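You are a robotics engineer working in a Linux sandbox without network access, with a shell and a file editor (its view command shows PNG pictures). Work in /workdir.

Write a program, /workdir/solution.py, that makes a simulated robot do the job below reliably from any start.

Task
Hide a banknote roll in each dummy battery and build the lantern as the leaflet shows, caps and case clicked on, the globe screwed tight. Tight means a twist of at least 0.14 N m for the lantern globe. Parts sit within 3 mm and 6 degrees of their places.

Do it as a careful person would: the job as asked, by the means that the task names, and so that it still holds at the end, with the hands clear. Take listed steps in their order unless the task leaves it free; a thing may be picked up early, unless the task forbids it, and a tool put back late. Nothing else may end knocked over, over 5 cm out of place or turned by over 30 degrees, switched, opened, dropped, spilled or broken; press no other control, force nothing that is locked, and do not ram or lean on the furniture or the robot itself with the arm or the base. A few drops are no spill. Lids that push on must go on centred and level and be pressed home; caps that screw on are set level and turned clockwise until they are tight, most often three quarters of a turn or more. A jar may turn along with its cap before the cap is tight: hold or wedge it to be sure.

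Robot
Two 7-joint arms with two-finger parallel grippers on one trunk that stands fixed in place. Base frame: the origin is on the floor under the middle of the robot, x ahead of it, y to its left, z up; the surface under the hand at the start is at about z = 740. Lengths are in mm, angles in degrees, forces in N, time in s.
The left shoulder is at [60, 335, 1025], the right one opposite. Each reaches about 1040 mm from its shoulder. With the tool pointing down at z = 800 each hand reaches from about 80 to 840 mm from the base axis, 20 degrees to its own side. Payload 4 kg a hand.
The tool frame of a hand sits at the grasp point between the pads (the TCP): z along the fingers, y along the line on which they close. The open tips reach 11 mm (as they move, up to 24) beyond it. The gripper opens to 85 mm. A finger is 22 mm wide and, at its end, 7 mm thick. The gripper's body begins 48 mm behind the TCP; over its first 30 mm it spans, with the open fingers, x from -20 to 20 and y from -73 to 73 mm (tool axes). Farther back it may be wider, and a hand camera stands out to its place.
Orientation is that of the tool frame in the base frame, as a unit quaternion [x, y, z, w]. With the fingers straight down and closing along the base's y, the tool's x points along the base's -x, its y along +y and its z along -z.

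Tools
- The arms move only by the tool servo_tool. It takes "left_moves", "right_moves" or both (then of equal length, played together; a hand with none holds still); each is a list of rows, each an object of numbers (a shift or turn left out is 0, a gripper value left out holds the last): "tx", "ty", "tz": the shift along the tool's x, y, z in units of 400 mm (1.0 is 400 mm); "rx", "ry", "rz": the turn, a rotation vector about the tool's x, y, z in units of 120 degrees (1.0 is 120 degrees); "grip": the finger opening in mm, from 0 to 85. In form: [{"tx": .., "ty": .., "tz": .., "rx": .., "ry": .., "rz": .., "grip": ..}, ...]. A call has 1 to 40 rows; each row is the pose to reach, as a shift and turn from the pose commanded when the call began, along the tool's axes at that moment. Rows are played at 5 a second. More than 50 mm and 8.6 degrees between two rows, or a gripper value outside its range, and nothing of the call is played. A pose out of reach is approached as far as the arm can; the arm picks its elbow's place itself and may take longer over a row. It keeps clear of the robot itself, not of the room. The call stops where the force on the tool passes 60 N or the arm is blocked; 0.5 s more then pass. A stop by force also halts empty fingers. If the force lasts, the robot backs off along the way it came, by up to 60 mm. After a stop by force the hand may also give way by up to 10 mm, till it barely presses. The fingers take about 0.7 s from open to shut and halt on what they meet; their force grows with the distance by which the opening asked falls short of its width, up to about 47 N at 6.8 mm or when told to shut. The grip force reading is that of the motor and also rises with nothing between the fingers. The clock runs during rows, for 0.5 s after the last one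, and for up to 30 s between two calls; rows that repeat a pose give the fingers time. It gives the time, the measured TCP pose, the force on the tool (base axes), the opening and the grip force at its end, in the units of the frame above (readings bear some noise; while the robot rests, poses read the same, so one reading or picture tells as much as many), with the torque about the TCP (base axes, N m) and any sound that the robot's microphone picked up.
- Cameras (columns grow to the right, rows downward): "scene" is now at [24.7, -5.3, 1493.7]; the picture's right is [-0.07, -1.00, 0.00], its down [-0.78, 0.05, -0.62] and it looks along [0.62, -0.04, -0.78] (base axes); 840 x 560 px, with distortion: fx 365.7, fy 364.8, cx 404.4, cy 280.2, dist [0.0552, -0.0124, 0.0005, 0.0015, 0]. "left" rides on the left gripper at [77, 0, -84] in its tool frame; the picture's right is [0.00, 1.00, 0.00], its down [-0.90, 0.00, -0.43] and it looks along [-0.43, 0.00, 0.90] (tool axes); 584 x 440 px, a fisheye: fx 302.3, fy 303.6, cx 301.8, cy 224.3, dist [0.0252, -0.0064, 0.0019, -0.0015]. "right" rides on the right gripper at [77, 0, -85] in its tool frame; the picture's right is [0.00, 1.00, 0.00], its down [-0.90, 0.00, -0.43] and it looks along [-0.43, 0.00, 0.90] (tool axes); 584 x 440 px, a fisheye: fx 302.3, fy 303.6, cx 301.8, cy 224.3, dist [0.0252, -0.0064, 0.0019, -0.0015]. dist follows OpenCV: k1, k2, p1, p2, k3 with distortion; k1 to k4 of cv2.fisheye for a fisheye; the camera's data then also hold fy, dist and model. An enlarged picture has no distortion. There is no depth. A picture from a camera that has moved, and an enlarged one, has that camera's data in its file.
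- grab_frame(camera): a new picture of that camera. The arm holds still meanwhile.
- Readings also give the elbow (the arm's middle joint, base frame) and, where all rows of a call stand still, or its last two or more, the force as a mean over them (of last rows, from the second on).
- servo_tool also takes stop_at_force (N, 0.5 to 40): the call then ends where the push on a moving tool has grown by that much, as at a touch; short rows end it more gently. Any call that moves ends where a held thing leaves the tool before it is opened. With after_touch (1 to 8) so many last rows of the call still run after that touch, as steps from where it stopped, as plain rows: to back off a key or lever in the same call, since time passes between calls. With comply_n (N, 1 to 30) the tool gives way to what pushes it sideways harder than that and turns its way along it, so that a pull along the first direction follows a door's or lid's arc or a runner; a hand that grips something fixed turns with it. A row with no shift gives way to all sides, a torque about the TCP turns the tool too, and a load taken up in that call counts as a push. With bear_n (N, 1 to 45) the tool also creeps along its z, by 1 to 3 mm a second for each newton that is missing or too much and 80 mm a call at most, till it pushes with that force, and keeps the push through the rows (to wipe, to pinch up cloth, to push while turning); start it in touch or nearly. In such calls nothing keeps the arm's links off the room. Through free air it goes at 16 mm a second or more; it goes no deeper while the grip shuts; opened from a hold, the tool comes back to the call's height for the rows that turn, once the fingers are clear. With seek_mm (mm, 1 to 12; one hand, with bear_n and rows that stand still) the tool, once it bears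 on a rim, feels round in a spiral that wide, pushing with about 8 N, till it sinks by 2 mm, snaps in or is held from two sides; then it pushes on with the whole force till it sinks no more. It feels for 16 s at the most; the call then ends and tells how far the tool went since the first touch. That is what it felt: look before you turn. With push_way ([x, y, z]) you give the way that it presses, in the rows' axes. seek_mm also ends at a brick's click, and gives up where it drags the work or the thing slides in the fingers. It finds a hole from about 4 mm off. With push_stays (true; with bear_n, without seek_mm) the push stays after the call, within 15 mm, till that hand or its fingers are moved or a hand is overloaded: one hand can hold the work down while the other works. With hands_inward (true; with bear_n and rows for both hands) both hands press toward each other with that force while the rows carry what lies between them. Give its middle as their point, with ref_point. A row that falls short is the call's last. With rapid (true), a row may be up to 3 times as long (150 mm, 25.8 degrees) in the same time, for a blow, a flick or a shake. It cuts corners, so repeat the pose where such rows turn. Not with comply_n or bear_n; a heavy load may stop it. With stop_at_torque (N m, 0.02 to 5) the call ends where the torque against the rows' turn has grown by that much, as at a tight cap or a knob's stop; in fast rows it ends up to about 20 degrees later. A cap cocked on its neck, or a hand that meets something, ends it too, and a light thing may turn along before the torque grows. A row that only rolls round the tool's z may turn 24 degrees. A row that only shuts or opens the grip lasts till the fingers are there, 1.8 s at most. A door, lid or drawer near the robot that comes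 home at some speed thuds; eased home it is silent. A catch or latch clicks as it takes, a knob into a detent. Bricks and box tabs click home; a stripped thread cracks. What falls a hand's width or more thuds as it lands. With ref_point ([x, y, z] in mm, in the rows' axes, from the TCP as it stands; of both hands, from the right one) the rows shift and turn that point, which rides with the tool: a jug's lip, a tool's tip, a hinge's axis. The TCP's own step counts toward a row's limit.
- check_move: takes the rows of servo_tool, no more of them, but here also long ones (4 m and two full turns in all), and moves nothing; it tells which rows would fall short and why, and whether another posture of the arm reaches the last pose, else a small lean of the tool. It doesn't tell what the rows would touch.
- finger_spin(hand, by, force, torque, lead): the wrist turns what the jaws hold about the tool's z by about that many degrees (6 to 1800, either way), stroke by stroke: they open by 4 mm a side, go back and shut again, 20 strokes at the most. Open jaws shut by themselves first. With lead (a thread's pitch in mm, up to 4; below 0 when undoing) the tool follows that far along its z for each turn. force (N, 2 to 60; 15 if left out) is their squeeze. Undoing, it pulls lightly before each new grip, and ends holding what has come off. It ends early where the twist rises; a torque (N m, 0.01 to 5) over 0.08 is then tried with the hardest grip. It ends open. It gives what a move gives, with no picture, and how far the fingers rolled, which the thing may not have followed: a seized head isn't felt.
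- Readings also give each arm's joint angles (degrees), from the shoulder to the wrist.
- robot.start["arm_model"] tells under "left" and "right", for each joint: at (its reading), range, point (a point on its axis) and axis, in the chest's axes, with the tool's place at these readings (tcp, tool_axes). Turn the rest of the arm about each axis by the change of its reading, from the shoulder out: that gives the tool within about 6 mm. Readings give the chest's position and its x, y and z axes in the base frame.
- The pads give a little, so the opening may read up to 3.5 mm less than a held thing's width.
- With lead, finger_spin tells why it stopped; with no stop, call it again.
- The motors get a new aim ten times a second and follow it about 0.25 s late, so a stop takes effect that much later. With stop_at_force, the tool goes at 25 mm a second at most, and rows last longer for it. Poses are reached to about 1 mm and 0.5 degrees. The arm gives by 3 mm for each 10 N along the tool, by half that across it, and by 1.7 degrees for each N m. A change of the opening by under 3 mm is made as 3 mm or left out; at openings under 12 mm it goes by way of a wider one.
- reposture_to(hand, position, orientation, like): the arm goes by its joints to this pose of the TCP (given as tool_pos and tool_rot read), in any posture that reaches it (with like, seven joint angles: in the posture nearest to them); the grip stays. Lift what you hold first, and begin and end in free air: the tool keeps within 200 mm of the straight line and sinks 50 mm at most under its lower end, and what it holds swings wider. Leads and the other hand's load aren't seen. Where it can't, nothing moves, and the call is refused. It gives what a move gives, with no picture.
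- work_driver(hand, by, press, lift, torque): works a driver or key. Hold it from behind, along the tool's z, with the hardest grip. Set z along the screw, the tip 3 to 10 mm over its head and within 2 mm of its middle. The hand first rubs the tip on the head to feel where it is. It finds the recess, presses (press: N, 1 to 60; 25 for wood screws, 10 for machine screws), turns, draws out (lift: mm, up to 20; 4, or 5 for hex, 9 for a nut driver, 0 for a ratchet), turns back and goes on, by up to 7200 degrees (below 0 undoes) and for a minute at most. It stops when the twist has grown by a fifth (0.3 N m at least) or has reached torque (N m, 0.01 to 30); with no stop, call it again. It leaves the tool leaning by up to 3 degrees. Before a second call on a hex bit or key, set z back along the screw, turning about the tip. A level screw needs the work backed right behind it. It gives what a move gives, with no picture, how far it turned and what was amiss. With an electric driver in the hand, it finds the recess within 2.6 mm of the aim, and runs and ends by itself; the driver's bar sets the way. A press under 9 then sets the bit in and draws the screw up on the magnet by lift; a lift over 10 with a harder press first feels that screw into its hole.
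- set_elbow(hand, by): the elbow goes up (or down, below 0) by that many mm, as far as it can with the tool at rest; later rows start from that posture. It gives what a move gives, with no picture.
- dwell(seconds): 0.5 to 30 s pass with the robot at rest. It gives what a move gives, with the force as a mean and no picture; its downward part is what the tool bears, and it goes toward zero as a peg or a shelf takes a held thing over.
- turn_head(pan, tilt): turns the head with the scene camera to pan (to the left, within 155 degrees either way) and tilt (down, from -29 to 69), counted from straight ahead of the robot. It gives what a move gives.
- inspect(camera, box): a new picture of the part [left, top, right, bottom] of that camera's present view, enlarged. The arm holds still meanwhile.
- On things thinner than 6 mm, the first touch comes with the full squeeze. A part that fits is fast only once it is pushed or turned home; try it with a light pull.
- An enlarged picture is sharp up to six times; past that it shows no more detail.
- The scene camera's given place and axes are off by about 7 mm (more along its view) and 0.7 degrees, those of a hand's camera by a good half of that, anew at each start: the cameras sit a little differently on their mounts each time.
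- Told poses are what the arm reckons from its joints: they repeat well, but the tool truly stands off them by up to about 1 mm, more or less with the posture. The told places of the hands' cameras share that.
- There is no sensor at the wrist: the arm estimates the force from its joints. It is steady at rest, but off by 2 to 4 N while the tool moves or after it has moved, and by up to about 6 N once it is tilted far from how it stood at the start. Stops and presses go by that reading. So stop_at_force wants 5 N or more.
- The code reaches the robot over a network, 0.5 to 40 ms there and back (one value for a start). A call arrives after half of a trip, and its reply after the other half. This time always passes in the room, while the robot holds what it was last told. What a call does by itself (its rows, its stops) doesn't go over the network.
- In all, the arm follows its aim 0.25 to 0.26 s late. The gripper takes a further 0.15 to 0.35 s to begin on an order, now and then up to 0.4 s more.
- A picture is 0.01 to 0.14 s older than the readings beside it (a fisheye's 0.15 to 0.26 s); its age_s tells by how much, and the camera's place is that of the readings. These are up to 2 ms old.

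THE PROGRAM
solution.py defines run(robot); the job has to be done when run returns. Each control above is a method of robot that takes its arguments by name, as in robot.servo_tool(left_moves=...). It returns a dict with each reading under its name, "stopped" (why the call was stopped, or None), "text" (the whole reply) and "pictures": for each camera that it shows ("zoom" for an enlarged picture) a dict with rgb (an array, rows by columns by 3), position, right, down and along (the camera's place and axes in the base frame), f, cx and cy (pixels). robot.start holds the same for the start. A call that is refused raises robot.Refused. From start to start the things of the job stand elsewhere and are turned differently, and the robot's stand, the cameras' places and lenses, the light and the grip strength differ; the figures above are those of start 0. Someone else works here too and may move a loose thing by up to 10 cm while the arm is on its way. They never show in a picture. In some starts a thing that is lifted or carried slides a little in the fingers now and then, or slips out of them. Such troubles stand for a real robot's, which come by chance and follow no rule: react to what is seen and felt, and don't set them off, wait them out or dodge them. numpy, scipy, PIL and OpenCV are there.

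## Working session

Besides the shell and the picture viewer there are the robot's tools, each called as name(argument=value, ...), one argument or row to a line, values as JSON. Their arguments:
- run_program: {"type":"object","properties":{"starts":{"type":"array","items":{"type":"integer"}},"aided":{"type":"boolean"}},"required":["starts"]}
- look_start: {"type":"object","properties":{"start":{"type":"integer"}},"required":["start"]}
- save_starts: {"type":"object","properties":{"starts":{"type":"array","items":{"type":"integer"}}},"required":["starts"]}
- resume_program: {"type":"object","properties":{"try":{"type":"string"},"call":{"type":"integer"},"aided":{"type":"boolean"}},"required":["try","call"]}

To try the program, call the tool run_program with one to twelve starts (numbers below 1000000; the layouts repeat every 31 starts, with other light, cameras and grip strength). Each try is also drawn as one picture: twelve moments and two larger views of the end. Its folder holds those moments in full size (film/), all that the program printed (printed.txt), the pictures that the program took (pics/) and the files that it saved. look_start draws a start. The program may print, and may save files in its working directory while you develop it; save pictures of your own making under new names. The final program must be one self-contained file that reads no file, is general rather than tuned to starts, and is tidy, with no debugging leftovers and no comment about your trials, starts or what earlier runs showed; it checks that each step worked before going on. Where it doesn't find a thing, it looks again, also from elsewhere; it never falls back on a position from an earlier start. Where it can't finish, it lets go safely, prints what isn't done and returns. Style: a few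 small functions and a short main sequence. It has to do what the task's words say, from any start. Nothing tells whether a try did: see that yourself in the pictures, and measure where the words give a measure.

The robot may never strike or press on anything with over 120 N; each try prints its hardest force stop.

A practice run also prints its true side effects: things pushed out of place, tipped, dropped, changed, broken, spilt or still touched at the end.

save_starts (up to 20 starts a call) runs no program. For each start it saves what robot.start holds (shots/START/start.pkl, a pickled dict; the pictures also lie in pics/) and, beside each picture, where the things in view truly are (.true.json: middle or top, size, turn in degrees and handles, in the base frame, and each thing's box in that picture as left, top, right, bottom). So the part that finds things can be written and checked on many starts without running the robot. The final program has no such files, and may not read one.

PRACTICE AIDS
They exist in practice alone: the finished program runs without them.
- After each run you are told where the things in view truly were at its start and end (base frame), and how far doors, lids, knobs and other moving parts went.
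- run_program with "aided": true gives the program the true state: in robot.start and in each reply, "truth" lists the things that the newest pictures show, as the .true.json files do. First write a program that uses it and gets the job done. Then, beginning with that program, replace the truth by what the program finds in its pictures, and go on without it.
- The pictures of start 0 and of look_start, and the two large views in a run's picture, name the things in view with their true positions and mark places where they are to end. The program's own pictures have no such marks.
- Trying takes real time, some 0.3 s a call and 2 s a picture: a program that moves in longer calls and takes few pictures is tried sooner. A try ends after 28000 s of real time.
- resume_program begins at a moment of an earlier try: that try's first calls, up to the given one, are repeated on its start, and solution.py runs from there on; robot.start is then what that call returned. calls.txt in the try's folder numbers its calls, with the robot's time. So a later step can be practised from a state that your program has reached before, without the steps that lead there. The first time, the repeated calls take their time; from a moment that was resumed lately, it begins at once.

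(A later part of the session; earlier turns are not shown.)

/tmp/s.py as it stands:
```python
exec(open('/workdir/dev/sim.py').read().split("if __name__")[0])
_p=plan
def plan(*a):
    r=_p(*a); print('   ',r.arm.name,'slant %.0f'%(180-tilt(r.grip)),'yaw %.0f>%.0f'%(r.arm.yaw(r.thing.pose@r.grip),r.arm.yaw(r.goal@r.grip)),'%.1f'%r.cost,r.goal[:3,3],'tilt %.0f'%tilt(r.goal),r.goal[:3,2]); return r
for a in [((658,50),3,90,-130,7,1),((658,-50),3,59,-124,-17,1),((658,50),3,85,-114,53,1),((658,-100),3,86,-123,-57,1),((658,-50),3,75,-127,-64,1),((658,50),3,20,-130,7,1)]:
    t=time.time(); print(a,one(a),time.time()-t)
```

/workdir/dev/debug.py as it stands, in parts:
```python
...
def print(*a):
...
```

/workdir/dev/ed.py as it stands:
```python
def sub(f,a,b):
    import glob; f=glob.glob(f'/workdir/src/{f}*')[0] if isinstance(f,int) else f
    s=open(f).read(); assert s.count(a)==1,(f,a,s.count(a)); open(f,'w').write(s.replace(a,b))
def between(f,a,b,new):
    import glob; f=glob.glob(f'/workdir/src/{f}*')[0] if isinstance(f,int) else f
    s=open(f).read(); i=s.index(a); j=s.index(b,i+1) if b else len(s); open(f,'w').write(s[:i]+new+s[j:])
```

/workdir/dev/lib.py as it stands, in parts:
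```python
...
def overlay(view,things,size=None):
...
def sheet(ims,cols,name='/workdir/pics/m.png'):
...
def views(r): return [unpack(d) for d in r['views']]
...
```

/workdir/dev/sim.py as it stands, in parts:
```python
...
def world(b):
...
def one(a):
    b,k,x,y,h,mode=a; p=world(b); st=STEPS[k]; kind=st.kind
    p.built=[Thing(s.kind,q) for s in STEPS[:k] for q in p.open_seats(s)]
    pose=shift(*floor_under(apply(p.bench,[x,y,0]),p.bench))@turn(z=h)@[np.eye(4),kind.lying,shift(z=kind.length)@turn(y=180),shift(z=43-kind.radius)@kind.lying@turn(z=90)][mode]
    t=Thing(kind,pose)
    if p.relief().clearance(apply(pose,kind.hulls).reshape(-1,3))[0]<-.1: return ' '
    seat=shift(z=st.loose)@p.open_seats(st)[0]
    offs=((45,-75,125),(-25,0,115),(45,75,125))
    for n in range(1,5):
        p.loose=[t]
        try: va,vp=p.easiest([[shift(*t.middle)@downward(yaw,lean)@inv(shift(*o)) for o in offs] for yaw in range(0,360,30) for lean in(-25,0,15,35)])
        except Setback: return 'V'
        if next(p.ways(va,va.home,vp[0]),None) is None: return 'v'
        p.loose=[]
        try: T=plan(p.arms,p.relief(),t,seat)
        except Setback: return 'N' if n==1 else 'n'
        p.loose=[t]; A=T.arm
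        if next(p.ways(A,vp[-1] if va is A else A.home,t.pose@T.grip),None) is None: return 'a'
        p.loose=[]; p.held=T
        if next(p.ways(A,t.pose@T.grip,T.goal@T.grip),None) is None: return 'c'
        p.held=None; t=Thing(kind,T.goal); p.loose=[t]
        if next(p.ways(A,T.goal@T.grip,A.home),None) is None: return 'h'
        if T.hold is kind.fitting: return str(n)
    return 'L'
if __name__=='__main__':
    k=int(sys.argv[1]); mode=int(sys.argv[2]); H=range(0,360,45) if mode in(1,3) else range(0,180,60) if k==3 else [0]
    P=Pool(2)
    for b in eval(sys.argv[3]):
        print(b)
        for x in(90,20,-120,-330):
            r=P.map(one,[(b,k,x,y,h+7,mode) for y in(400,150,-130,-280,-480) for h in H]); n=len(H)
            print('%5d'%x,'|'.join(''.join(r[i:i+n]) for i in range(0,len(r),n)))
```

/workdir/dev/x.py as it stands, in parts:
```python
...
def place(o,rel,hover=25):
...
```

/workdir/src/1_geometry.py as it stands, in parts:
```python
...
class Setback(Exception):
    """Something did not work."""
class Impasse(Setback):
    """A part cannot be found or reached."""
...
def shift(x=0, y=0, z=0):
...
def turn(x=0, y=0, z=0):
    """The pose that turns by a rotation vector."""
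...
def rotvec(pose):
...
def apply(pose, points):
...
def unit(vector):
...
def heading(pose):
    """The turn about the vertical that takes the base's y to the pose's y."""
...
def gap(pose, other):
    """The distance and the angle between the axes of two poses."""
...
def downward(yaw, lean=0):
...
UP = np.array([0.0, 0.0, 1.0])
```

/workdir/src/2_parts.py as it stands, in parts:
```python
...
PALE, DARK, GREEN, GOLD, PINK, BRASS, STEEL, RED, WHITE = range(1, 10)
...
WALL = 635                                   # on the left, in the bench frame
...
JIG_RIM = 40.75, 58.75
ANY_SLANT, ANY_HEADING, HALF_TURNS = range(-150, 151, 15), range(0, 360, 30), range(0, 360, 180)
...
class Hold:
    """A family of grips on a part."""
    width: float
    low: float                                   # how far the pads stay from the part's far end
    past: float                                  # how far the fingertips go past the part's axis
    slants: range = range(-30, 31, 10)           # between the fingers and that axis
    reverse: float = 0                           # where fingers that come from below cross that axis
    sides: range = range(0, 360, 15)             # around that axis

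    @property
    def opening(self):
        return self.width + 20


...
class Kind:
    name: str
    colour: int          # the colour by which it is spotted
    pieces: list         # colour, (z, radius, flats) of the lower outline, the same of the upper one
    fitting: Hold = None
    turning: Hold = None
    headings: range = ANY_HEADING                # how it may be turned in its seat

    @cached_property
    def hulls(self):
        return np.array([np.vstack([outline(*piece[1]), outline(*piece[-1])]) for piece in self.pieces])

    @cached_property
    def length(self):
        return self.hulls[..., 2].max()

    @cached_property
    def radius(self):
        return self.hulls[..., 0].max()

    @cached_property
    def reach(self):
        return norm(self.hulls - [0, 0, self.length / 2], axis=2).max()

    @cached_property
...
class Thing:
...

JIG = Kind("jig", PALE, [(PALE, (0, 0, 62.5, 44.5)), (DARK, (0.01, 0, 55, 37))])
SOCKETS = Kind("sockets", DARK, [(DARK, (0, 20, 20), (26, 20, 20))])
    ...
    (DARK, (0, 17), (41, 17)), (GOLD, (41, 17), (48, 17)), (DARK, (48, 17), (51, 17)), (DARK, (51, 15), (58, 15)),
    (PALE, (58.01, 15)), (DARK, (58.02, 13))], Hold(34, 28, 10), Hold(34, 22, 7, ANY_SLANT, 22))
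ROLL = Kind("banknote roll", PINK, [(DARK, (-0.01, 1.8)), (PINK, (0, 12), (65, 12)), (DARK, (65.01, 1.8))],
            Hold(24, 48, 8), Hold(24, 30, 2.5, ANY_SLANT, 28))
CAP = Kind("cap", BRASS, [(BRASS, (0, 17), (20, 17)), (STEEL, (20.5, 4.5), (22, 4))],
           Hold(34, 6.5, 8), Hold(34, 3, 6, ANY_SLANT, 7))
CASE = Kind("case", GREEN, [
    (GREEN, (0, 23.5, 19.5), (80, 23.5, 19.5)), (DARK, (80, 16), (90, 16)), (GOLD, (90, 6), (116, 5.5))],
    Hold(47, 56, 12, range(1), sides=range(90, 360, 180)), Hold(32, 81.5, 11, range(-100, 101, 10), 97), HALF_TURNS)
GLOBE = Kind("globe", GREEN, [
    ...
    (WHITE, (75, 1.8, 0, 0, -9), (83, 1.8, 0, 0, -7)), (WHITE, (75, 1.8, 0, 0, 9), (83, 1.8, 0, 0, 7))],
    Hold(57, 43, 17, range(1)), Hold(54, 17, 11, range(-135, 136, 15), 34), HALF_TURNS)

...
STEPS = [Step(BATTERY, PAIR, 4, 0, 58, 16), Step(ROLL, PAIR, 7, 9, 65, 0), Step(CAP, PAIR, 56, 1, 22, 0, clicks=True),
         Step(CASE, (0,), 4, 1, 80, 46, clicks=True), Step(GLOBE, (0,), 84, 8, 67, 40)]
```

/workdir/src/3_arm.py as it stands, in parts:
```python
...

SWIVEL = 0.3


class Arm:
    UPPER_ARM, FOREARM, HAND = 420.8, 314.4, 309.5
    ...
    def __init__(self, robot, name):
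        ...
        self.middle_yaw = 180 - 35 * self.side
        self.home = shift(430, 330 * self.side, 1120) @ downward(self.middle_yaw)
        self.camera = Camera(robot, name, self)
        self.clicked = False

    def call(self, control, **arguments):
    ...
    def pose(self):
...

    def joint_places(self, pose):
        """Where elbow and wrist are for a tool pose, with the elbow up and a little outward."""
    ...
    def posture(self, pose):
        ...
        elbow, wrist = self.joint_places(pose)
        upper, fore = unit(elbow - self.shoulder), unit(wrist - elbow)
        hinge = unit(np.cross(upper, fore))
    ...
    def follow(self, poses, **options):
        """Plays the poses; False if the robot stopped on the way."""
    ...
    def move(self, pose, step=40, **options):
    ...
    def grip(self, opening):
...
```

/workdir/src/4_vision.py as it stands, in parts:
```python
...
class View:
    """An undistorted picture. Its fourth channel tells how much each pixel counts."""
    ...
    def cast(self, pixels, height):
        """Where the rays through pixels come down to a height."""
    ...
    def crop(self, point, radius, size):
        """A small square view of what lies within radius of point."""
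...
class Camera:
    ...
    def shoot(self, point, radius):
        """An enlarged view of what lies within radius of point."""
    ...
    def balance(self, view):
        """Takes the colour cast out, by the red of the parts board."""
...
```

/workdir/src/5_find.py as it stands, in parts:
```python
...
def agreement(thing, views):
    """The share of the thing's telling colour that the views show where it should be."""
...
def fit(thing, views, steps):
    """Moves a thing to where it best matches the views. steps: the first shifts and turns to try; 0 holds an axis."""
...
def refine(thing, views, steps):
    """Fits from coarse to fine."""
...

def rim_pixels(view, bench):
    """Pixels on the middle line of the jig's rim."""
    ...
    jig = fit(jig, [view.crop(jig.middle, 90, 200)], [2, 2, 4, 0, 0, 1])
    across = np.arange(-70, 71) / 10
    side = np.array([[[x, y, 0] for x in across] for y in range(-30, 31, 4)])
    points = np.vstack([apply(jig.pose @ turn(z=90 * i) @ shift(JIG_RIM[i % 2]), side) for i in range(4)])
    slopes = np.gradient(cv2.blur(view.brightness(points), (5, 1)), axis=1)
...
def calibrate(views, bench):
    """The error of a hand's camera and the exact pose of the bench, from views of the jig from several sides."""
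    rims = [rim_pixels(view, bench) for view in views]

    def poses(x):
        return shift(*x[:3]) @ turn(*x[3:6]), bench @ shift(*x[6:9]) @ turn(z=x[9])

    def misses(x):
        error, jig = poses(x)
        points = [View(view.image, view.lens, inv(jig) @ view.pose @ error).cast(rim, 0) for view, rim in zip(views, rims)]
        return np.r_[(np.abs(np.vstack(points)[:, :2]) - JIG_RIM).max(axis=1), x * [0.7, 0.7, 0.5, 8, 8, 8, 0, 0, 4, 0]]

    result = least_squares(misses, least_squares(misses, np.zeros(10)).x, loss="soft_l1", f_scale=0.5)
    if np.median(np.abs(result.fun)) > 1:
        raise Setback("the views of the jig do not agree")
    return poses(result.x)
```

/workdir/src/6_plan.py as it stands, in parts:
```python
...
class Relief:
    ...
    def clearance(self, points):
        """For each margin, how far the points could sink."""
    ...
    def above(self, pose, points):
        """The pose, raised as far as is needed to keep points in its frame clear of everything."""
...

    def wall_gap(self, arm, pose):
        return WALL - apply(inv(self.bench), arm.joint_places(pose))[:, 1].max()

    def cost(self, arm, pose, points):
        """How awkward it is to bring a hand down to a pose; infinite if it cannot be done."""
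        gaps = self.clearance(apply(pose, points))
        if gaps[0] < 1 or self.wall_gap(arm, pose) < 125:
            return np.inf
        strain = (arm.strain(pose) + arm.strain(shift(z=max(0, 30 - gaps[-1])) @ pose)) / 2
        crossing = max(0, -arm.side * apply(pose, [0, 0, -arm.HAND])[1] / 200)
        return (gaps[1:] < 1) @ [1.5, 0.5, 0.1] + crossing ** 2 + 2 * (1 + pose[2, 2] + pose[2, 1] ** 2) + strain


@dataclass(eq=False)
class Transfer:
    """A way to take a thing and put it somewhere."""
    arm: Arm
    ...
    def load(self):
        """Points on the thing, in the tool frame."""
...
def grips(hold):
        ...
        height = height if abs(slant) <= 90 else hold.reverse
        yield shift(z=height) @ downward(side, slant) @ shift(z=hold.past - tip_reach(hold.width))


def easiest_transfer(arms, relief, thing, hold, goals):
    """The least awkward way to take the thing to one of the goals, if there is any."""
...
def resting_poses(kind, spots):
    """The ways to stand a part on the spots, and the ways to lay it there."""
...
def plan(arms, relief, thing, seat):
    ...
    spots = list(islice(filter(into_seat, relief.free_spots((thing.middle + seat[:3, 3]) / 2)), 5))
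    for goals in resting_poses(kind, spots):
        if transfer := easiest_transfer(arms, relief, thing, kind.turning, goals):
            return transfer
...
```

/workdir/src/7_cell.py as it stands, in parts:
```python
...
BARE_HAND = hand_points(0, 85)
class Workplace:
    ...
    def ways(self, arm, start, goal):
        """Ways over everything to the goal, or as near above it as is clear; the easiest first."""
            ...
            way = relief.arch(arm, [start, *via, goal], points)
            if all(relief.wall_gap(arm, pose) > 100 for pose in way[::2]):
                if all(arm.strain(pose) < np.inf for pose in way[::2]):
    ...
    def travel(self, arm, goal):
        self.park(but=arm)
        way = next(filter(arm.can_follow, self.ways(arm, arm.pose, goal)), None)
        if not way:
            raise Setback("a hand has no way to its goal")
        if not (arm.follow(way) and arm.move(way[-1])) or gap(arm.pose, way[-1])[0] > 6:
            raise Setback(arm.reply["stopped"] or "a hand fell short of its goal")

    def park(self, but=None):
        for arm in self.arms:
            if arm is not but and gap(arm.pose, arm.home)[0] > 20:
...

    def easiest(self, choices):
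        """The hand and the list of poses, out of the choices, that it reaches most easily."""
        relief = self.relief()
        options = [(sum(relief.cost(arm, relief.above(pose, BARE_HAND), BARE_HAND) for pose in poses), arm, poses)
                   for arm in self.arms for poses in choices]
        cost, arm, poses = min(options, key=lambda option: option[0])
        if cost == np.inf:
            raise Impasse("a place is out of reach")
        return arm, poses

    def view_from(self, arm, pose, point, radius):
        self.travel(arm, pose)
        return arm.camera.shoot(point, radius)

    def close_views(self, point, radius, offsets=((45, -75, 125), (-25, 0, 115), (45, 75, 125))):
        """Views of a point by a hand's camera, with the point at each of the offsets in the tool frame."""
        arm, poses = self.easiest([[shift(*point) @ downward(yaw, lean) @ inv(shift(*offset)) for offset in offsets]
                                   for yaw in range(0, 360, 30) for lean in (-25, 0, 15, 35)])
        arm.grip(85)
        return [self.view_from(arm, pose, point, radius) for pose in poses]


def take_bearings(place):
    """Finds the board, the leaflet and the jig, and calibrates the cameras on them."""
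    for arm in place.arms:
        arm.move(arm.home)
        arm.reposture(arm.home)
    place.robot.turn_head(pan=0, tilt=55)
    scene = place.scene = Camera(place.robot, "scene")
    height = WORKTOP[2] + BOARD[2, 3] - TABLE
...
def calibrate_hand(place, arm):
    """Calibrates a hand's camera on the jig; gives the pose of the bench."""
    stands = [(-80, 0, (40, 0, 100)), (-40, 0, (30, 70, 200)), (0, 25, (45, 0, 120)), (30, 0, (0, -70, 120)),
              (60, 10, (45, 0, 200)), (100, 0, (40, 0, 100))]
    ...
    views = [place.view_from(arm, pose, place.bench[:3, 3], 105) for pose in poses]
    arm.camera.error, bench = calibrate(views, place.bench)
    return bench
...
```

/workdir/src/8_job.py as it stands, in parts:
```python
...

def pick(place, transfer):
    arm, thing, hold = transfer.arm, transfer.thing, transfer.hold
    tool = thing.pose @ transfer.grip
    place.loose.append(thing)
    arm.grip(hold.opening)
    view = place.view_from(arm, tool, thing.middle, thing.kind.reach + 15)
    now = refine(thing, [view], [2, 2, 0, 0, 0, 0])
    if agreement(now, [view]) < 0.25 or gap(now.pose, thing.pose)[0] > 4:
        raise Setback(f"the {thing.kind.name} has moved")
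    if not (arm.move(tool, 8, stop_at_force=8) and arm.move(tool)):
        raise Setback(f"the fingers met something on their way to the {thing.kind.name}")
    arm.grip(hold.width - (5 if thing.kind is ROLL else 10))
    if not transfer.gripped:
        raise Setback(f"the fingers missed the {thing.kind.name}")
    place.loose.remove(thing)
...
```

View /workdir/runs/025_start6/film.png

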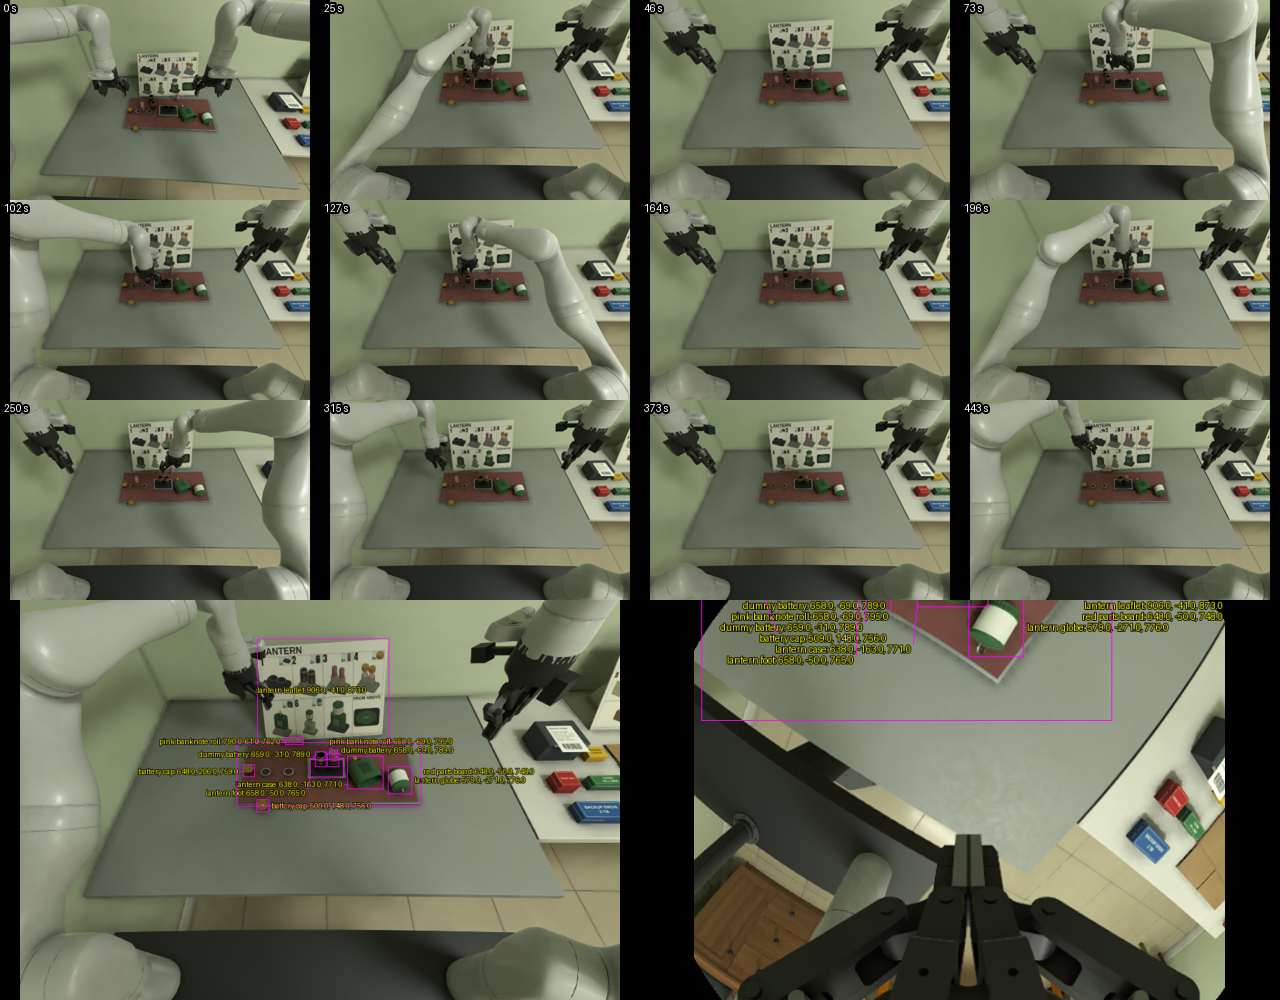

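```bash
cd /workdir && cat > /tmp/e.py <<'E'
exec(open('/workdir/dev/sim.py').read().split("if __name__")[0])
p=world((658,0))
def swivel(A,pose,el):
    w=apply(pose,[0,0,-A.HAND])-A.shoulder; way=unit(w); ab=unit(UP-way*way[2]); e=np.array(el)-A.shoulder
    return np.degrees(np.arctan2(A.side*np.cross(ab,way)@e,ab@e))
for run,s in eval(sys.argv[1]):
    E=[e for e in pickle.load(open(f'runs/{run}/E.pkl','rb')) if e[0]==s]; A=p.arms[s<0]; last=None; print(run)
    K=[]
    for e in E:
        if last is None or gap(last,e[1])[0]>60: K.append(e); last=e[1]
    print(' '.join('%d%s'%(swivel(A,e[1],e[2]),'H' if gap(e[1],A.home)[0]<20 else '') for e in K))
    i=int(np.argmax([e[2][1]*s for e in K]))
    for e in K[max(0,i-3):i+2]: print('  tcp',e[1][:3,3].round(),'wrist',e[4][1].round(),'elb',np.round(e[2]),'sw %d'%swivel(A,e[1],e[2]),np.round(e[3]))
E
python3 /tmp/e.py "[('025_start7',1),('025_start1',1),('025_start0',-1)]"; grep -B3 -A8 blocked runs/025_start7/log.txt | cut -c1-160 | head -14;  grep -B4 -A4 "no way" runs/025_start1/log.txt | cut -c1-200; grep -B3 -A3 "met some" runs/025_start0/log.txt | cut -c1-200
```

```text
025_start7
5H 51 18 12 10 7H 23 25 24 29 30 10H 22 27 27 34 34 10H 22 25 23 38 45 45 13H 36 36 36 12H 26 30 30 44 43 42 12H 25 26 25 49 37 11H 19 20 19 40 41 17H 25 28 24 16 42 16H
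  tcp [535. 168. 882.] wrist [ 536.  167. 1191.] elb [ 323.  332. 1354.] sw 19 [  1.  39. -30.  88.  22.  59. -36.]
  tcp [606. 243. 873.] wrist [ 607.  242. 1182.] elb [ 354.  366. 1323.] sw 20 [ -6.  45. -28.  77.  22.  63. -25.]
  tcp [536. 318. 883.] wrist [ 537.  316. 1192.] elb [ 293.  411. 1366.] sw 19 [-18.  36. -30.  94.  21.  56. -20.]
  tcp [572. 257. 839.] wrist [ 524.  363. 1126.] elb [ 316.  528. 1294.] sw 40 [-36.  51. -54. 100.  33.  38.  43.]
  tcp [572. 257. 919.] wrist [ 523.  362. 1206.] elb [ 281.  522. 1327.] sw 41 [-39.  45. -61.  95.  27.  49.  46.]
025_start1
0H 22 16 8H 25 27 26 9H 21 25 26 34 40 38 7H 16 18 17 49 31 7H 15 19 17 30 34 7H
  tcp [673. 167. 880.] wrist [ 673.  166. 1190.] elb [ 397.  291. 1273.] sw 16 [  8.  54. -19.  54.  16.  74. -23.]
  tcp [742. 241. 871.] wrist [ 742.  240. 1180.] elb [ 438.  315. 1209.] sw 18 [  3.  64. -18.  33.  16.  84. -12.]
  tcp [672. 315. 881.] wrist [ 674.  314. 1191.] elb [ 383.  379. 1291.] sw 17 [ -8.  51. -20.  60.  17.  72. -12.]
  tcp [717. 250. 814.] wrist [ 700.  398. 1085.] elb [ 416.  501. 1172.] sw 49 [-24.  70. -52.  56.  22.  63.  64.]
  tcp [657. -28. 872.] wrist [ 631.   19. 1177.] elb [ 408.  231. 1240.] sw 31 [ 17.  60. -34.  49.  26.  68.  19.]
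025_start0
1H 52 46 22 30 20 12H 27 28 26 11H 27 27 23 28 6H 19 19 17 5H 16 16 14 18 15 99 22H 28 31 27 21H 37 37 34 32 33 75 27H 42 44 41 28H
  tcp [640. -40. 881.] wrist [ 571.  -80. 1180.] elb [ 348. -251. 1322.] sw 14 [ 16.  45. -18.  74.  16.  48.  -7.]
  tcp [758. -37. 846.] wrist [ 695.   10. 1145.] elb [ 425. -152. 1134.] sw 18 [ 27.  75. -13.  13.  26.  86.  24.]
  tcp [758. -37. 784.] wrist [ 692.    9. 1083.] elb [ 429. -156. 1128.] sw 15 [ 26.  76. -12.  23.  26.  76.  20.]
  tcp [ 441. -103.  846.] wrist [ 522. -402.  849.] elb [ 308. -632.  868.] sw 99 [-49. 113. -83.  94.  21.  58.  95.]
  tcp [ 428. -331. 1119.] wrist [ 428. -332. 1428.] elb [ 128. -427. 1429.] sw 22 [-51.  17. -68.  84.  16.  90.  18.]
 524  measure cap [581.3 241.1 756.6] tilt 19 ERR [ 0.3 -0.9  1.6]/17 y-94 h17 agree 0.95
 524  plan left fit slant 10 yaw 91>105 [657.9 -69.8 813.1] tilt 0
 528    #306 servo_tool  the left upper arm leant on something, up to 80 N hardest press of base, trunk or arm so far: 78 N stops so far: 1
 532 PRINT Trying again: stopped in row 15 (left hand): the arm was blocked (upper arm on something outside); the commanded pose is now the measured one.
 532    #307 servo_tool  hardest press of base, trunk or arm so far: 78 N stops so far: 1
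 533    #308 servo_tool  hardest press of base, trunk or arm so far: 78 N stops so far: 1
 534    #310 servo_tool  hardest press of base, trunk or arm so far: 78 N stops so far: 1
 539    #311 servo_tool  hardest press of base, trunk or arm so far: 78 N stops so far: 1
 539 spot #312 3 of 3 []
 539    #313 servo_tool  hardest press of base, trunk or arm so far: 78 N stops so far: 1
 544    #315 servo_tool  hardest press of base, trunk or arm so far: 78 N stops so far: 1
 549    #316 servo_tool  hardest press of base, trunk or arm so far: 78 N stops so far: 1
 684    #405 check_move  left hand would fall short: row 19, 20, 21, 22, 23, 24 (row 19: the arm would meet the other arm; short by 24.0 mm and 6.0 degrees
 684    #406 check_move  left hand would fall short: row 25, 26, 27, 28, 29 (row 25: the arm would meet the other arm; short by 28.0 mm and 2.0 degrees; no
 684    #407 check_move  left hand would fall short: row 32, 33, 34, 35, 36 (row 32: the arm would meet the other arm; short by 27.0 mm and 2.0 degrees; no
 684    #408 check_move  left hand would fall short: row 24, 25, 26, 27 (row 24: the arm would meet the other arm; short by 10.0 mm and 0.0 degrees; no cle
 684 PRINT Trying again: a hand has no way to its goal.
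 684 spot #409 0 of 1 []
 684 spot #410 1 of 1 []
 700  measure globe [ 256.9 -444.6  762.8] tilt 90 ERR [-1.1  1.4 -3.2]/91 y79 h-11 agree 0.93
 700  plan right turn slant 105 yaw 169>290 [ 562.5 -207.9  775.2] tilt 90
 472 spot #293 2 of 2 []
 490  measure case [740.7 -65.6 772.7] tilt 90 ERR [-2.3 -1.6  1.7]/90 y143 h54 agree 0.90
 490  plan right turn slant 90 yaw 234>285 [437.7 -91.  741.2] tilt 0
 499 PRINT Trying again: the fingers met something on their way to the case.
 501    #314 servo_tool  right hand out of reach, approached as far as the arm can: row 3 (row 3: joint 4 at its end (1 is at the shoulder); short by 9.0 m
 509 spot #318 2 of 2 []
 527  measure case [740.1 -66.4 772.7] tilt 90 ERR [-1.9 -1.4  1.7]/90 y144 h55 agree 0.90
 527  plan left turn slant 80 yaw 55>255 [437.7 -91.  741.2] tilt 0
 548 PRINT Trying again: the fingers met something on their way to the case.
 561 spot #346 2 of 2 []
 578  measure case [740.5 -66.5 772.7] tilt 90 ERR [-0.5 -0.5  1.7]/90 y144 h54 agree 0.90
 578  plan right turn slant 90 yaw 234>285 [437.7 -91.  741.2] tilt 0
```

```bash
cd /workdir && cat > dev/sw.py <<'E'
exec(open('/tmp/e.py').read().split('for run')[0])
D=np.array([[*(e[4][1]-p.arms[e[0]<0].shoulder)*[1,e[0],1],swivel(p.arms[e[0]<0],e[1],e[2]),*e[1][:3,2]*[1,e[0],1]] for f in glob.glob(f'runs/{sys.argv[1]}*/E.pkl') for e in pickle.load(open(f,'rb'))[4:]])
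D=np.unique(D.round(1)//[10,10,10,1,.1,.1,.1],axis=0)*[10,10,10,1,.1,.1,.1]
for z in range(-200,450,50):
    m=(D[:,2]>=z)&(D[:,2]<z+50)
    if m.any(): print(z,m.sum(),np.percentile(D[m,3],[0,50,95,100]),D[m][D[m,3].argmax()])
X=np.c_[np.ones(len(D)),D[:,:3]/100,D[:,4:6]]; c=np.linalg.lstsq(X,D[:,3],rcond=None)[0]; print(c,np.percentile(D[:,3]-X@c,[0,5,50,95,99,100]))
E
cp /tmp/e.py dev/e.py; sed -i 's#/tmp/e.py#/workdir/dev/e.py#' dev/sw.py; python3 dev/sw.py 025
```

```text
-200 7 [ 82.  83. 100. 100.] [ 450.    60.  -180.   100.    -0.3   -1.    -0. ]
-100 7 [20.  73.  80.7 81. ] [590.  130.  -90.   81.    0.   -0.9  -0.5]
-50 20 [-26.   34.   75.1  77. ] [580.  110.  -30.   77.   -0.2  -0.7  -0.7]
0 21 [-17.  20.  56.  78.] [580.  110.   30.   78.   -0.2  -0.7  -0.7]
50 90 [-16.    28.    43.65  49.  ] [620.   40.   60.   49.    0.1  -0.4  -0.9]
100 261 [-24.  26.  51.  54.] [ 620. -360.  140.   54.   -0.   -0.   -1.]
150 379 [-23.  22.  39.  50.] [ 630.  -350.   160.    50.     0.2    0.1   -1. ]
200 97 [-25.  20.  43.  48.] [ 620. -290.  230.   48.   -0.    0.   -1.]
250 12 [-14.     8.5   37.25  40.  ] [ 590. -290.  250.   40.   -0.   -0.   -1.]
300 1 [12. 12. 12. 12.] [ 470. -250.  300.   12.    0.   -0.   -1.]
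400 46 [-8.   10.   22.75 28.  ] [360. -10. 400.  28.   0.  -0.  -1.]
[ 10.24   2.94  -1.1   -3.7   -5.69 -34.33] [-49.6  -21.93   0.21  22.87  26.34  34.48]
```

```bash
cd /workdir && for d in runs/025*; do echo "$(grep ' cal ' $d/log.txt | sed 's/.*\] \[//; s/\].*//' | awk '{printf "%s ",$3}') | $(grep 'came down' $d/log.txt | head -2 | sed 's/[][]/ /g' | awk '{printf "%.1f ",$6+$8}') | $(grep -A1 'heard' $d/log.txt | grep pushed | awk '{printf "%s:%s ",$3,$5}')"; done; grep -B3 -A6 "missed the cap" runs/025_start2/log.txt | cut -c1-170; tail -12 runs/025_start8/log.txt | cut -c1-170
```

```text
756.6 757.9  | 842.2 842.2  | 35:857.40 35:857.40 
756. 753.3  | 841.9 841.9  | 35:857.00 35:857.00 35:861.70 
756. 758.3  | 842.2 842.2  | 35:857.50 20:857.40 35:862.20 
756. 756.1  | 842.2 842.2  | 
756.1 756.  | 841.5 841.8  | 20:856.90 
756.3 756.1  | 842.2 842.5  | 20:857.40 20:857.80 35:862.10 
 350 spot #224 4 of 4 []
 371  measure cap [ 499.5 -103.6  760.2] tilt 0 ERR [ 0.5 -0.6  1.2]/0 y89 h3 agree 0.97
 371  plan right fit slant 10 yaw 273>270 [ 607.7 -119.   814.2] tilt 0
 385 PRINT Trying again: the fingers missed the cap.
 393 spot #251 4 of 4 []
 413  measure cap [ 516.4 -136.1  760.2] tilt 0 ERR [ 0.4 -0.1  1.2]/0 y96 h4 agree 0.95
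 413  plan right fit slant 10 yaw 289>285 [ 607.7 -119.   814.2] tilt 0
 435   lower [0.7 0.5 0.7] [-1.8, -0.8, 2.5] 33.70
 445   came down [ 0.5  0.2 -0.5] aim 859.27
 449    pushed 20 z 858.40 f 6.80
 613  plan right turn slant 45 yaw 41>105 [ 548.5 -199.9  748.2] tilt 0
 642   lower [-0.1 -0.1 -0.2] [2.7, 1.1, 1.9] 52.60
 650 spot #400 1 of 1 []
 666  measure globe [ 549.2 -202.2  791.7] tilt 0 ERR [ 0.2 -0.2  0.7]/0 y147 h59 agree 0.94
 666  plan right fit slant 0 yaw 239>180 [608.4   0.1 848.2] tilt 0
 687   lower [-0.2 -0.1  0.5] [1.3, -0.7, 0.4] 56.60
 708   came down [-0.5 -0.7 -0.8] aim 906.87
 708    #435 finger_spin  fingers rolled: 720.0 strokes: 5
 759    #436 finger_spin  fingers rolled: 143.0 strokes: 3 stopped: the twist at the wrist rose to the torque asked for
 799   came down [ 0.6 -0.1 -0.8] aim 929.62
 807 PRINT The lantern is built.
 807 cpu 89.58
```

```bash
cd /workdir && grep -h ' cal ' runs/025_start[012]/log.txt runs/019_start[012]/log.txt; cat > /tmp/c.py <<'E'
exec(open('/workdir/dev/lib.py').read())
ims=[]
for run in '025_start1','025_start2':
  r=list(load(run,'cal'))[1]; V=views(r)
  for v in V:
    im=overlay(v,[])
    for p in rim_pixels(v,r['bench']): cv2.circle(im,tuple(int(x) for x in p),4,(0,255,255),-1)
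    ims.append(cv2.resize(im,(240,200)))
sheet(ims,6)
E
python3 /tmp/c.py
```

```text
  47 cal 5 [2.5 1.4 1.2] [ 0.2 -0.  -0.2] [657.9  49.8 756.6] 0.41
  81 cal 5 [-1.9 -2.8  0.1] [-0.4  0.6 -0.2] [656.9  49.3 757.9] -0.14
  34 cal 2 [2.6 1.8 0.9] [-0.  0.  0.] [657.7 -48.5 756. ] -0.47
  71 cal 6 [-4.4 -1.3  0.6] [-0.   0.7  0. ] [658.5 -49.7 753.3] 0.06
  38 cal 3 [-0.4 -0.8  2.3] [-0.8  0.1  0. ] [607.5 -99.  756. ] -0.23
  76 cal 6 [ 2.5  0.6 -6.6] [-0.2 -0.1 -0.5] [607.8 -99.8 758.3] 0.32
  42 cal 5 [2.  3.  0.8] [0.5 0.  0. ] [658.   50.1 757.6] 0.18
  70 cal 5 [-0.3 -2.5  3.5] [-0.   0.1 -0.2] [657.4  49.7 754.8] -0.22
  31 cal 2 [3.3 1.9 0.6] [-0.  0.  0.] [657.4 -49.1 756. ] -0.47
  63 cal 6 [-0.7  1.1 -1.9] [ 0.2 -0.1  0. ] [657.5 -49.4 756.1] -0.11
  35 cal 3 [-0.1 -0.4  2.7] [-0.9  0.   0. ] [607.8 -98.6 755.9] -0.19
  66 cal 6 [ 1.6 -0.3 -4.4] [-0.2 -0.   0. ] [ 608.  -100.1  756.5] -0.09
```

View /workdir/pics/m.png

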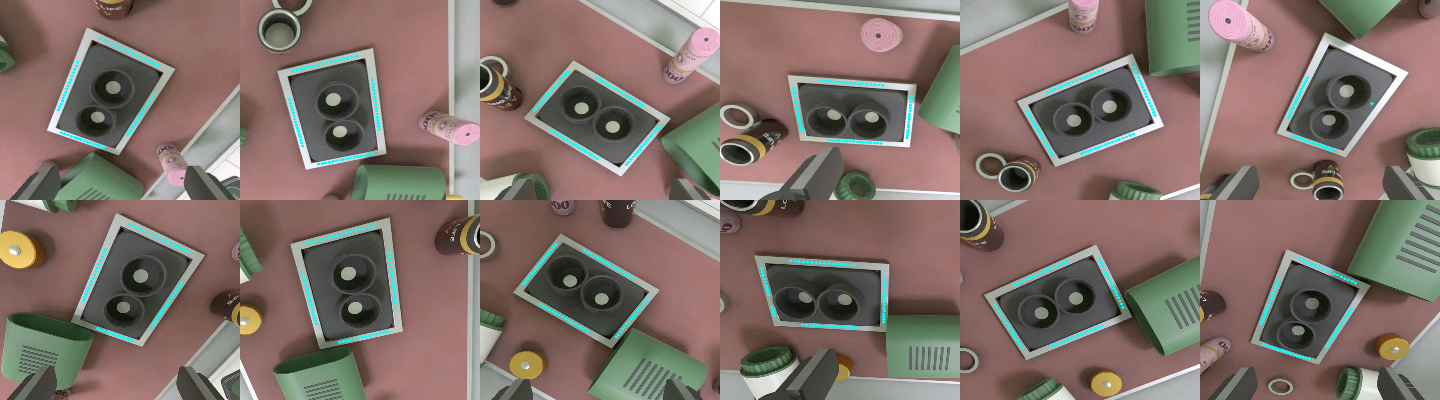

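```bash
cd /workdir && python3 - <<'E'
exec(open('dev/ed.py').read())
sub(3,"SWIVEL = 0.3\n\n\n","")
sub(3,"shift(430, 330 * self.side, 1120)","shift(430, 330 * self.side - 30, 1120)")
between(3,'    def joint_places','        upper, fore','''    def joint_places(self, pose, swing=20):
        """Where elbow and wrist are for a tool pose, with the elbow swung outward from its highest place."""
        wrist = apply(pose, [0, 0, -self.HAND])
        span, way = norm(wrist - self.shoulder), unit(wrist - self.shoulder)
        aside = apply(turn(*-swing * self.side * way), unit(UP - way * way[2]))
        along = min(1, (self.UPPER_ARM ** 2 - self.FOREARM ** 2 + span ** 2) / (2 * span * self.UPPER_ARM))
        return np.array([self.shoulder + self.UPPER_ARM * (along * way + np.sqrt(1 - along ** 2) * aside), wrist])

    def leftmost(self, pose):
        """How far left elbow and wrist may get. The arm swings its elbow out for a low wrist or an inward hand."""
        height = apply(pose, [0, 0, -self.HAND])[2] - self.shoulder[2]
        return self.joint_places(pose, min(90, 55 - height / 14 - 45 * self.side * pose[1, 2]))[:, 1].max()

    def posture(self, pose):
        """The joint angles for a tool pose."""
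        elbow, wrist = self.joint_places(pose)
''')
sub(3,"        self.clicked = False\n","        self.clicked, self.mishaps = False, []\n")
between(6,'    def wall_gap','@dataclass','''    def wall_gap(self, arm, pose):
        return self.bench[1, 3] + WALL - arm.leftmost(pose)

    def cost(self, arm, pose, points):
        """How awkward it is to bring a hand down to a pose; infinite if it cannot be done."""
        gaps = self.clearance(apply(pose, points))
        ahead, aside, _ = apply(pose, [0, 0, -arm.HAND])
        crossing = max(0, -arm.side * aside) / max(60, ahead - 380)
        if gaps[0] < 1 or crossing > 1 or self.wall_gap(arm, pose) < 95:
            return np.inf
        strain = (arm.strain(pose) + arm.strain(shift(z=max(0, 30 - gaps[-1])) @ pose)) / 2
        mishaps = sum(gap(pose, old)[0] < 30 and norm(rotvec(inv(pose) @ old)) < 20 for old in arm.mishaps)
        return (gaps[1:] < 1) @ [1.5, 0.5, 0.1] + 2 * (1 + pose[2, 2] + pose[2, 1] ** 2) + crossing ** 2 + strain + mishaps


''')
sub(7,"wall_gap(arm, pose) > 100","wall_gap(arm, pose) > 80")
between(7,'        way = next(filter','    def park','''        way = next(filter(arm.can_follow, self.ways(arm, arm.pose, goal)), None)
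        if not (way and arm.follow(way) and arm.move(way[-1])) or gap(arm.pose, way[-1])[0] > 6:
            if "left the tool" in arm.reply["text"]:
                raise Setback("a part has slipped out of the fingers")
            arm.mishaps.append(goal)
            raise Setback(arm.reply["stopped"] or "a hand cannot get to its goal")

''')
between(7,'    def easiest','def take_bearings','''    def easiest(self, choices):
        """Out of pairs of an arm and a list of poses, the pair that is reached most easily."""
        relief = self.relief()
        options = [(sum(relief.cost(arm, relief.above(pose, BARE_HAND), BARE_HAND) for pose in poses), arm, poses)
                   for arm, poses in choices]
        cost, arm, poses = min(options, key=lambda option: option[0])
        if cost == np.inf:
            raise Impasse("a place is out of reach")
        return arm, poses

    def view_from(self, arm, pose, point, radius):
        self.travel(arm, pose)
        return arm.camera.shoot(point, radius)

    def stands(self, point, offsets, arms, yaws=ANY_HEADING):
        """An arm and poses of it that have the point at each of the offsets in the tool frame."""
        def poses(arm, yaw, lean):
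            aim = shift(*point) @ turn(*lean * unit(np.cross(point - arm.shoulder, UP))) @ downward(yaw)
            return arm, [aim @ inv(shift(*offset)) for offset in offsets]

        return self.easiest(poses(*choice) for choice in product(arms, yaws, (-25, 0, 15, 30)))

    def close_views(self, point, radius, offsets=((45, -75, 125), (-25, 0, 115), (45, 75, 125))):
        arm, poses = self.stands(point, offsets, self.arms)
        arm.grip(85)
        return [self.view_from(arm, pose, point, radius) for pose in poses]


''')
between(7,'    stands = [(-80','    arm.camera.error','''    jig, views = place.bench[:3, 3], []
    for yaw, offset in [(-100, (40, 0, 100)), (-50, (30, 70, 180)), (-10, (-25, 0, 115)), (20, (0, -70, 120)),
                        (50, (45, 0, 180)), (80, (40, 0, 100))]:
        place.travel(arm, *place.stands(jig, [offset], [arm], [arm.middle_yaw + yaw * arm.side])[1])
        if not views:
            arm.camera.balance(arm.camera.shoot(jig, 120))
        views.append(arm.camera.shoot(jig, 105))
''')
between(5,'def rim_pixels','    across =','''def find_jig(view, bench):
    jig = fit(Thing(JIG, bench), [view.crop(bench[:3, 3], 100, 60)], [4, 4, 0, 0, 0, 2])
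    return refine(jig, [view], [3, 3, 6, 0, 0, 2]).pose


def rim_pixels(view, jig):
    """Pixels on the middle line of the jig's rim."""
''')
sub(5,"apply(jig.pose @ turn(z=90 * i)","apply(jig @ turn(z=90 * i)")
between(5,'    rims = [rim_pixels',None,'''    def poses(x):
        return shift(*x[:3]) @ turn(*x[3:6]), bench @ shift(*x[6:8]) @ turn(z=x[8])

    def misses(x, rims):
        error, jig = poses(x)
        points = [View(view.image, view.lens, inv(jig) @ view.pose @ error).cast(rim, 0) for view, rim in zip(views, rims)]
        return np.r_[(np.abs(np.vstack(points)[:, :2]) - JIG_RIM).max(axis=1), x * [0.3, 0.3, 0.3, 4, 4, 4, 0, 0, 0]]

    seen = [find_jig(view, bench) for view in views]
    for _ in range(3):
        rims = [rim_pixels(view, jig) for view, jig in zip(views, seen)]
        result = least_squares(misses, np.zeros(9), args=[rims], loss="soft_l1", f_scale=0.5)
        error, jig = poses(result.x)
        seen = [view.pose @ inv(view.pose @ error) @ jig for view in views]
    if np.median(np.abs(result.fun)) > 1:
        raise Setback("the views of the jig do not agree")
    return error, jig

''')
# holds
sub(2,"    sides: range = range(0, 360, 15)             # around that axis\n","    sides: range = range(0, 360, 15)             # around that axis\n    twist: float = 0                             # 90 to close along that axis\n")
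sub(2,"    turning: Hold = None\n","    turning: tuple = ()\n")
sub(2,"Hold(34, 22, 7, ANY_SLANT, 22))","(Hold(34, 22, 7, ANY_SLANT, 22), by_ends(58, 2)))")
sub(2,"Hold(24, 30, 2.5, ANY_SLANT, 28))","(Hold(24, 30, 2.5, ANY_SLANT, 28), by_ends(65, -3)))")
sub(2,"Hold(34, 3, 6, ANY_SLANT, 7))","(Hold(34, 3, 6, ANY_SLANT, 7), by_ends(22, 2)))")
sub(2,"Hold(32, 81.5, 11, range(-100, 101, 10), 97), ","(Hold(32, 81.5, 11, range(-100, 101, 10), 97),), ")
sub(2,"Hold(54, 17, 11, range(-135, 136, 15), 34), ","(Hold(54, 17, 11, ANY_SLANT, 34), Hold(54, 22, 3, ANY_SLANT, 34)), ")
sub(2,'JIG = Kind(','''def by_ends(length, past):
    return Hold(length, length / 2 - 11, past, range(-90, 91, 180), twist=90)


JIG = Kind(''')
sub(6,"downward(side, slant) @ shift","downward(side, slant) @ turn(z=hold.twist) @ shift")
sub(6,'''    for goals in resting_poses(kind, spots):
        if transfer := easiest_transfer(arms, relief, thing, kind.turning, goals):''','''    for hold, goals in product(kind.turning, resting_poses(kind, spots)):
        if transfer := easiest_transfer(arms, relief, thing, hold, goals):''')
between(8,'def pick','    arm.grip(hold.width -','''def pick(place, transfer):
    arm, thing, hold = transfer.arm, transfer.thing, transfer.hold
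    tool = thing.pose @ transfer.grip
    near = thing.pose @ shift(z=4 * (thing.kind is CASE)) @ transfer.grip    # clear of the case's shoulder
    place.loose.append(thing)
    arm.grip(hold.opening)
    view = place.view_from(arm, near, thing.middle, thing.kind.reach + 15)
    now = refine(thing, [view], [2, 2, 0, 0, 0, 0])
    if agreement(now, [view]) < 0.25 or gap(now.pose, thing.pose)[0] > 4:
        raise Setback(f"the {thing.kind.name} has moved")
    if not (arm.move(near, 8, stop_at_force=8) and arm.move(tool)):
        arm.mishaps.append(tool)
        raise Setback(f"the fingers met something on their way to the {thing.kind.name}")
''')
between('dev/sim.py',"        try: va,vp","        except Setback: return 'V'","        try: va,vp=p.stands(t.middle,offs,p.arms)\n")
E
sed -i "s/'%.1f'%r.cost,//" /tmp/s.py
cat > dev/tc.py <<'E'
exec(open('/workdir/dev/lib.py').read())
from multiprocessing import Pool
cv2.setNumThreads(1)
R=list(load(sys.argv[1],'cal'))
def one(i):
    r=R[i]; V=views(r); e,j=calibrate(V,r['bench']); d=[gap(find_jig(v,r['bench']),v.pose@inv(v.pose@e)@j)[0] for v in V]
    return '%s %s %s %s %.1f init %.1f'%(r['run'],e[:3,3].round(1),rotvec(e).round(1),j[:2,3].round(1),heading(j),max(d))
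for o in sorted(Pool(2).map(one,range(len(R))),key=lambda o:o[4:11]): print(o)
E
python3 dev/tc.py '0[12][95]_start[012]'
```

```text
019_start0 [2.  2.5 2.3] [ 0.5 -0.   0.2] [658.2  50. ] -0.0 init 3.6
019_start0 [-0.6 -3.   2.2] [-0.2  0.2 -0.3] [657.2  49.8] -0.0 init 3.9
025_start0 [2.6 1.3 1.8] [ 0.2 -0.  -0.2] [657.9  49.8] 0.4 init 3.4
025_start0 [-1.9 -2.9  2.1] [-0.2  0.6 -0.1] [657.1  49.2] -0.2 init 5.1
019_start1 [3.2 1.9 0.6] [-0.   0.1  0. ] [657.4 -49.1] -0.5 init 2.8
019_start1 [-0.7  1.7 -1.8] [ 0.4 -0.2  0.2] [657.6 -49.4] -0.3 init 29.3
025_start1 [2.5 1.7 0.9] [-0.   0.1  0. ] [657.7 -48.5] -0.5 init 3.0
025_start1 [-3.7 -0.5 -2.2] [-0.   0.6 -0. ] [658.4 -49.6] 0.1 init 27.2
019_start2 [-0.1 -0.9  2.5] [-1.  0.  0.] [607.8 -98.7] -0.2 init 2.7
019_start2 [ 1.7 -0.6 -3.9] [-0.2 -0.  -0. ] [ 608.  -100.1] -0.1 init 4.3
025_start2 [-1.3 -1.2  2.1] [-0.9  0.3  0.2] [607.7 -99.2] -0.3 init 3.3
025_start2 [ 2.5 -0.3 -4.4] [-0.2 -0.1 -0.4] [607.9 -99.8] 0.2 init 4.4
```

```bash
cd /workdir && python3 - <<'E'
exec(open('dev/ed.py').read())
sub(2,'[(PALE, (0, 0, 62.5, 44.5))','[(RED, (-8, 0, 75, 57)), (PALE, (0, 0, 62.5, 44.5))')
between('dev/sim.py',"if __name__",None,'''if __name__=='__main__':
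    P=Pool(2)
    for k,mode in eval(sys.argv[1]):
      H=[0,50,90,180,270,320] if mode in(1,3) else [0]; R_=STEPS[k].kind.radius
      for b in [(658,50),(608,-100)]:
        XY=[(123+R_,100),(123+R_,-60),(123+R_,-200),(85,-130),(-48-R_,0),(48+R_,0),(-143-R_,-50),(0,66+R_),(0,283+R_),(0,500),(-350,300),(-350,-400),(100,-500)]
        r=P.map(one,[(b,k,x,y,h,mode) for x,y in XY for h in H],1); n=len(H)
        print(k,mode,b[0],'|'.join(''.join(r[i:i+n]) for i in range(0,len(r),n)),flush=True)
''')
E
python3 dev/tc.py '0[12][95]_start[1]' | awk '{print $NF}' | xargs; time python3 dev/sim.py "[(1,1),(3,1)]"
```

```text
1.0 1.2 0.6 1.3
1 1 658       |      |      |332223|  3 3 |  3 3 |  3 3 |3  3  |3  3  |33LL23|2LLL22|222322|332233
1 1 608       |      |      |332223|  3 3 |  3 3 |  3 3 |3  3  |3  L  |VVVVVV|LLL322|223322|332233
3 1 658       |      |      |332 22|      |      |      |      |      |222222|223322|222322|322222
3 1 608       |      |      |222 22|      |      |      |      |      |VVVVVV|223222|222222|222222
real	6m35.605s
user	12m46.985s
sys	0m9.430s
```

```bash
cd /workdir && sed -i 's/R_=STEPS\[k\].kind.radius/R_=STEPS[k].kind.radius+2/' dev/sim.py && python3 - <<'E'
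exec(open('dev/ed.py').read())
between('/tmp/s.py','for a in','    t=time','for a in eval(sys.argv[1]):\n')
E
cp /tmp/s.py dev/s1.py; python3 dev/s1.py "[((658,50),1,0,500,90,1),((658,50),1,85,-130,0,1),((658,50),1,137,100,90,1),((658,50),1,137,-60,90,1),((658,50),1,62,0,90,1)]"
```

```text
    left slant 105 yaw 90>70 [426.88 179.46 752.  ] tilt 90 [0.34 0.94 0.  ]
    left slant 105 yaw 70>70 [426.88 179.46 752.  ] tilt 90 [0.34 0.94 0.  ]
    left slant 105 yaw 70>70 [426.88 179.46 752.  ] tilt 90 [0.34 0.94 0.  ]
    left slant 105 yaw 70>70 [426.88 179.46 752.  ] tilt 90 [0.34 0.94 0.  ]
((658, 50), 1, 0, 500, 90, 1) L 20.290636777877808
    right slant 105 yaw 180>250 [ 646.88 -120.54  760.  ] tilt 90 [0.34 0.94 0.  ]
    right slant 75 yaw 250>270 [ 598. -150.  748.] tilt 0 [0. 0. 1.]
    right slant 10 yaw 240>240 [658.   30.4 772. ] tilt 0 [0. 0. 1.]
((658, 50), 1, 85, -130, 0, 1) 3 13.155619859695435
((658, 50), 1, 137, 100, 90, 1)   0.04622077941894531
((658, 50), 1, 137, -60, 90, 1)   0.04929161071777344
    left slant 90 yaw 180>160 [ 566.88 -100.54  760.  ] tilt 90 [0.34 0.94 0.  ]
    right slant 75 yaw 250>270 [ 598. -150.  748.] tilt 0 [0. 0. 1.]
    right slant 10 yaw 240>240 [658.   30.4 772. ] tilt 0 [0. 0. 1.]
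((658, 50), 1, 62, 0, 90, 1) 3 13.5028555393219
```

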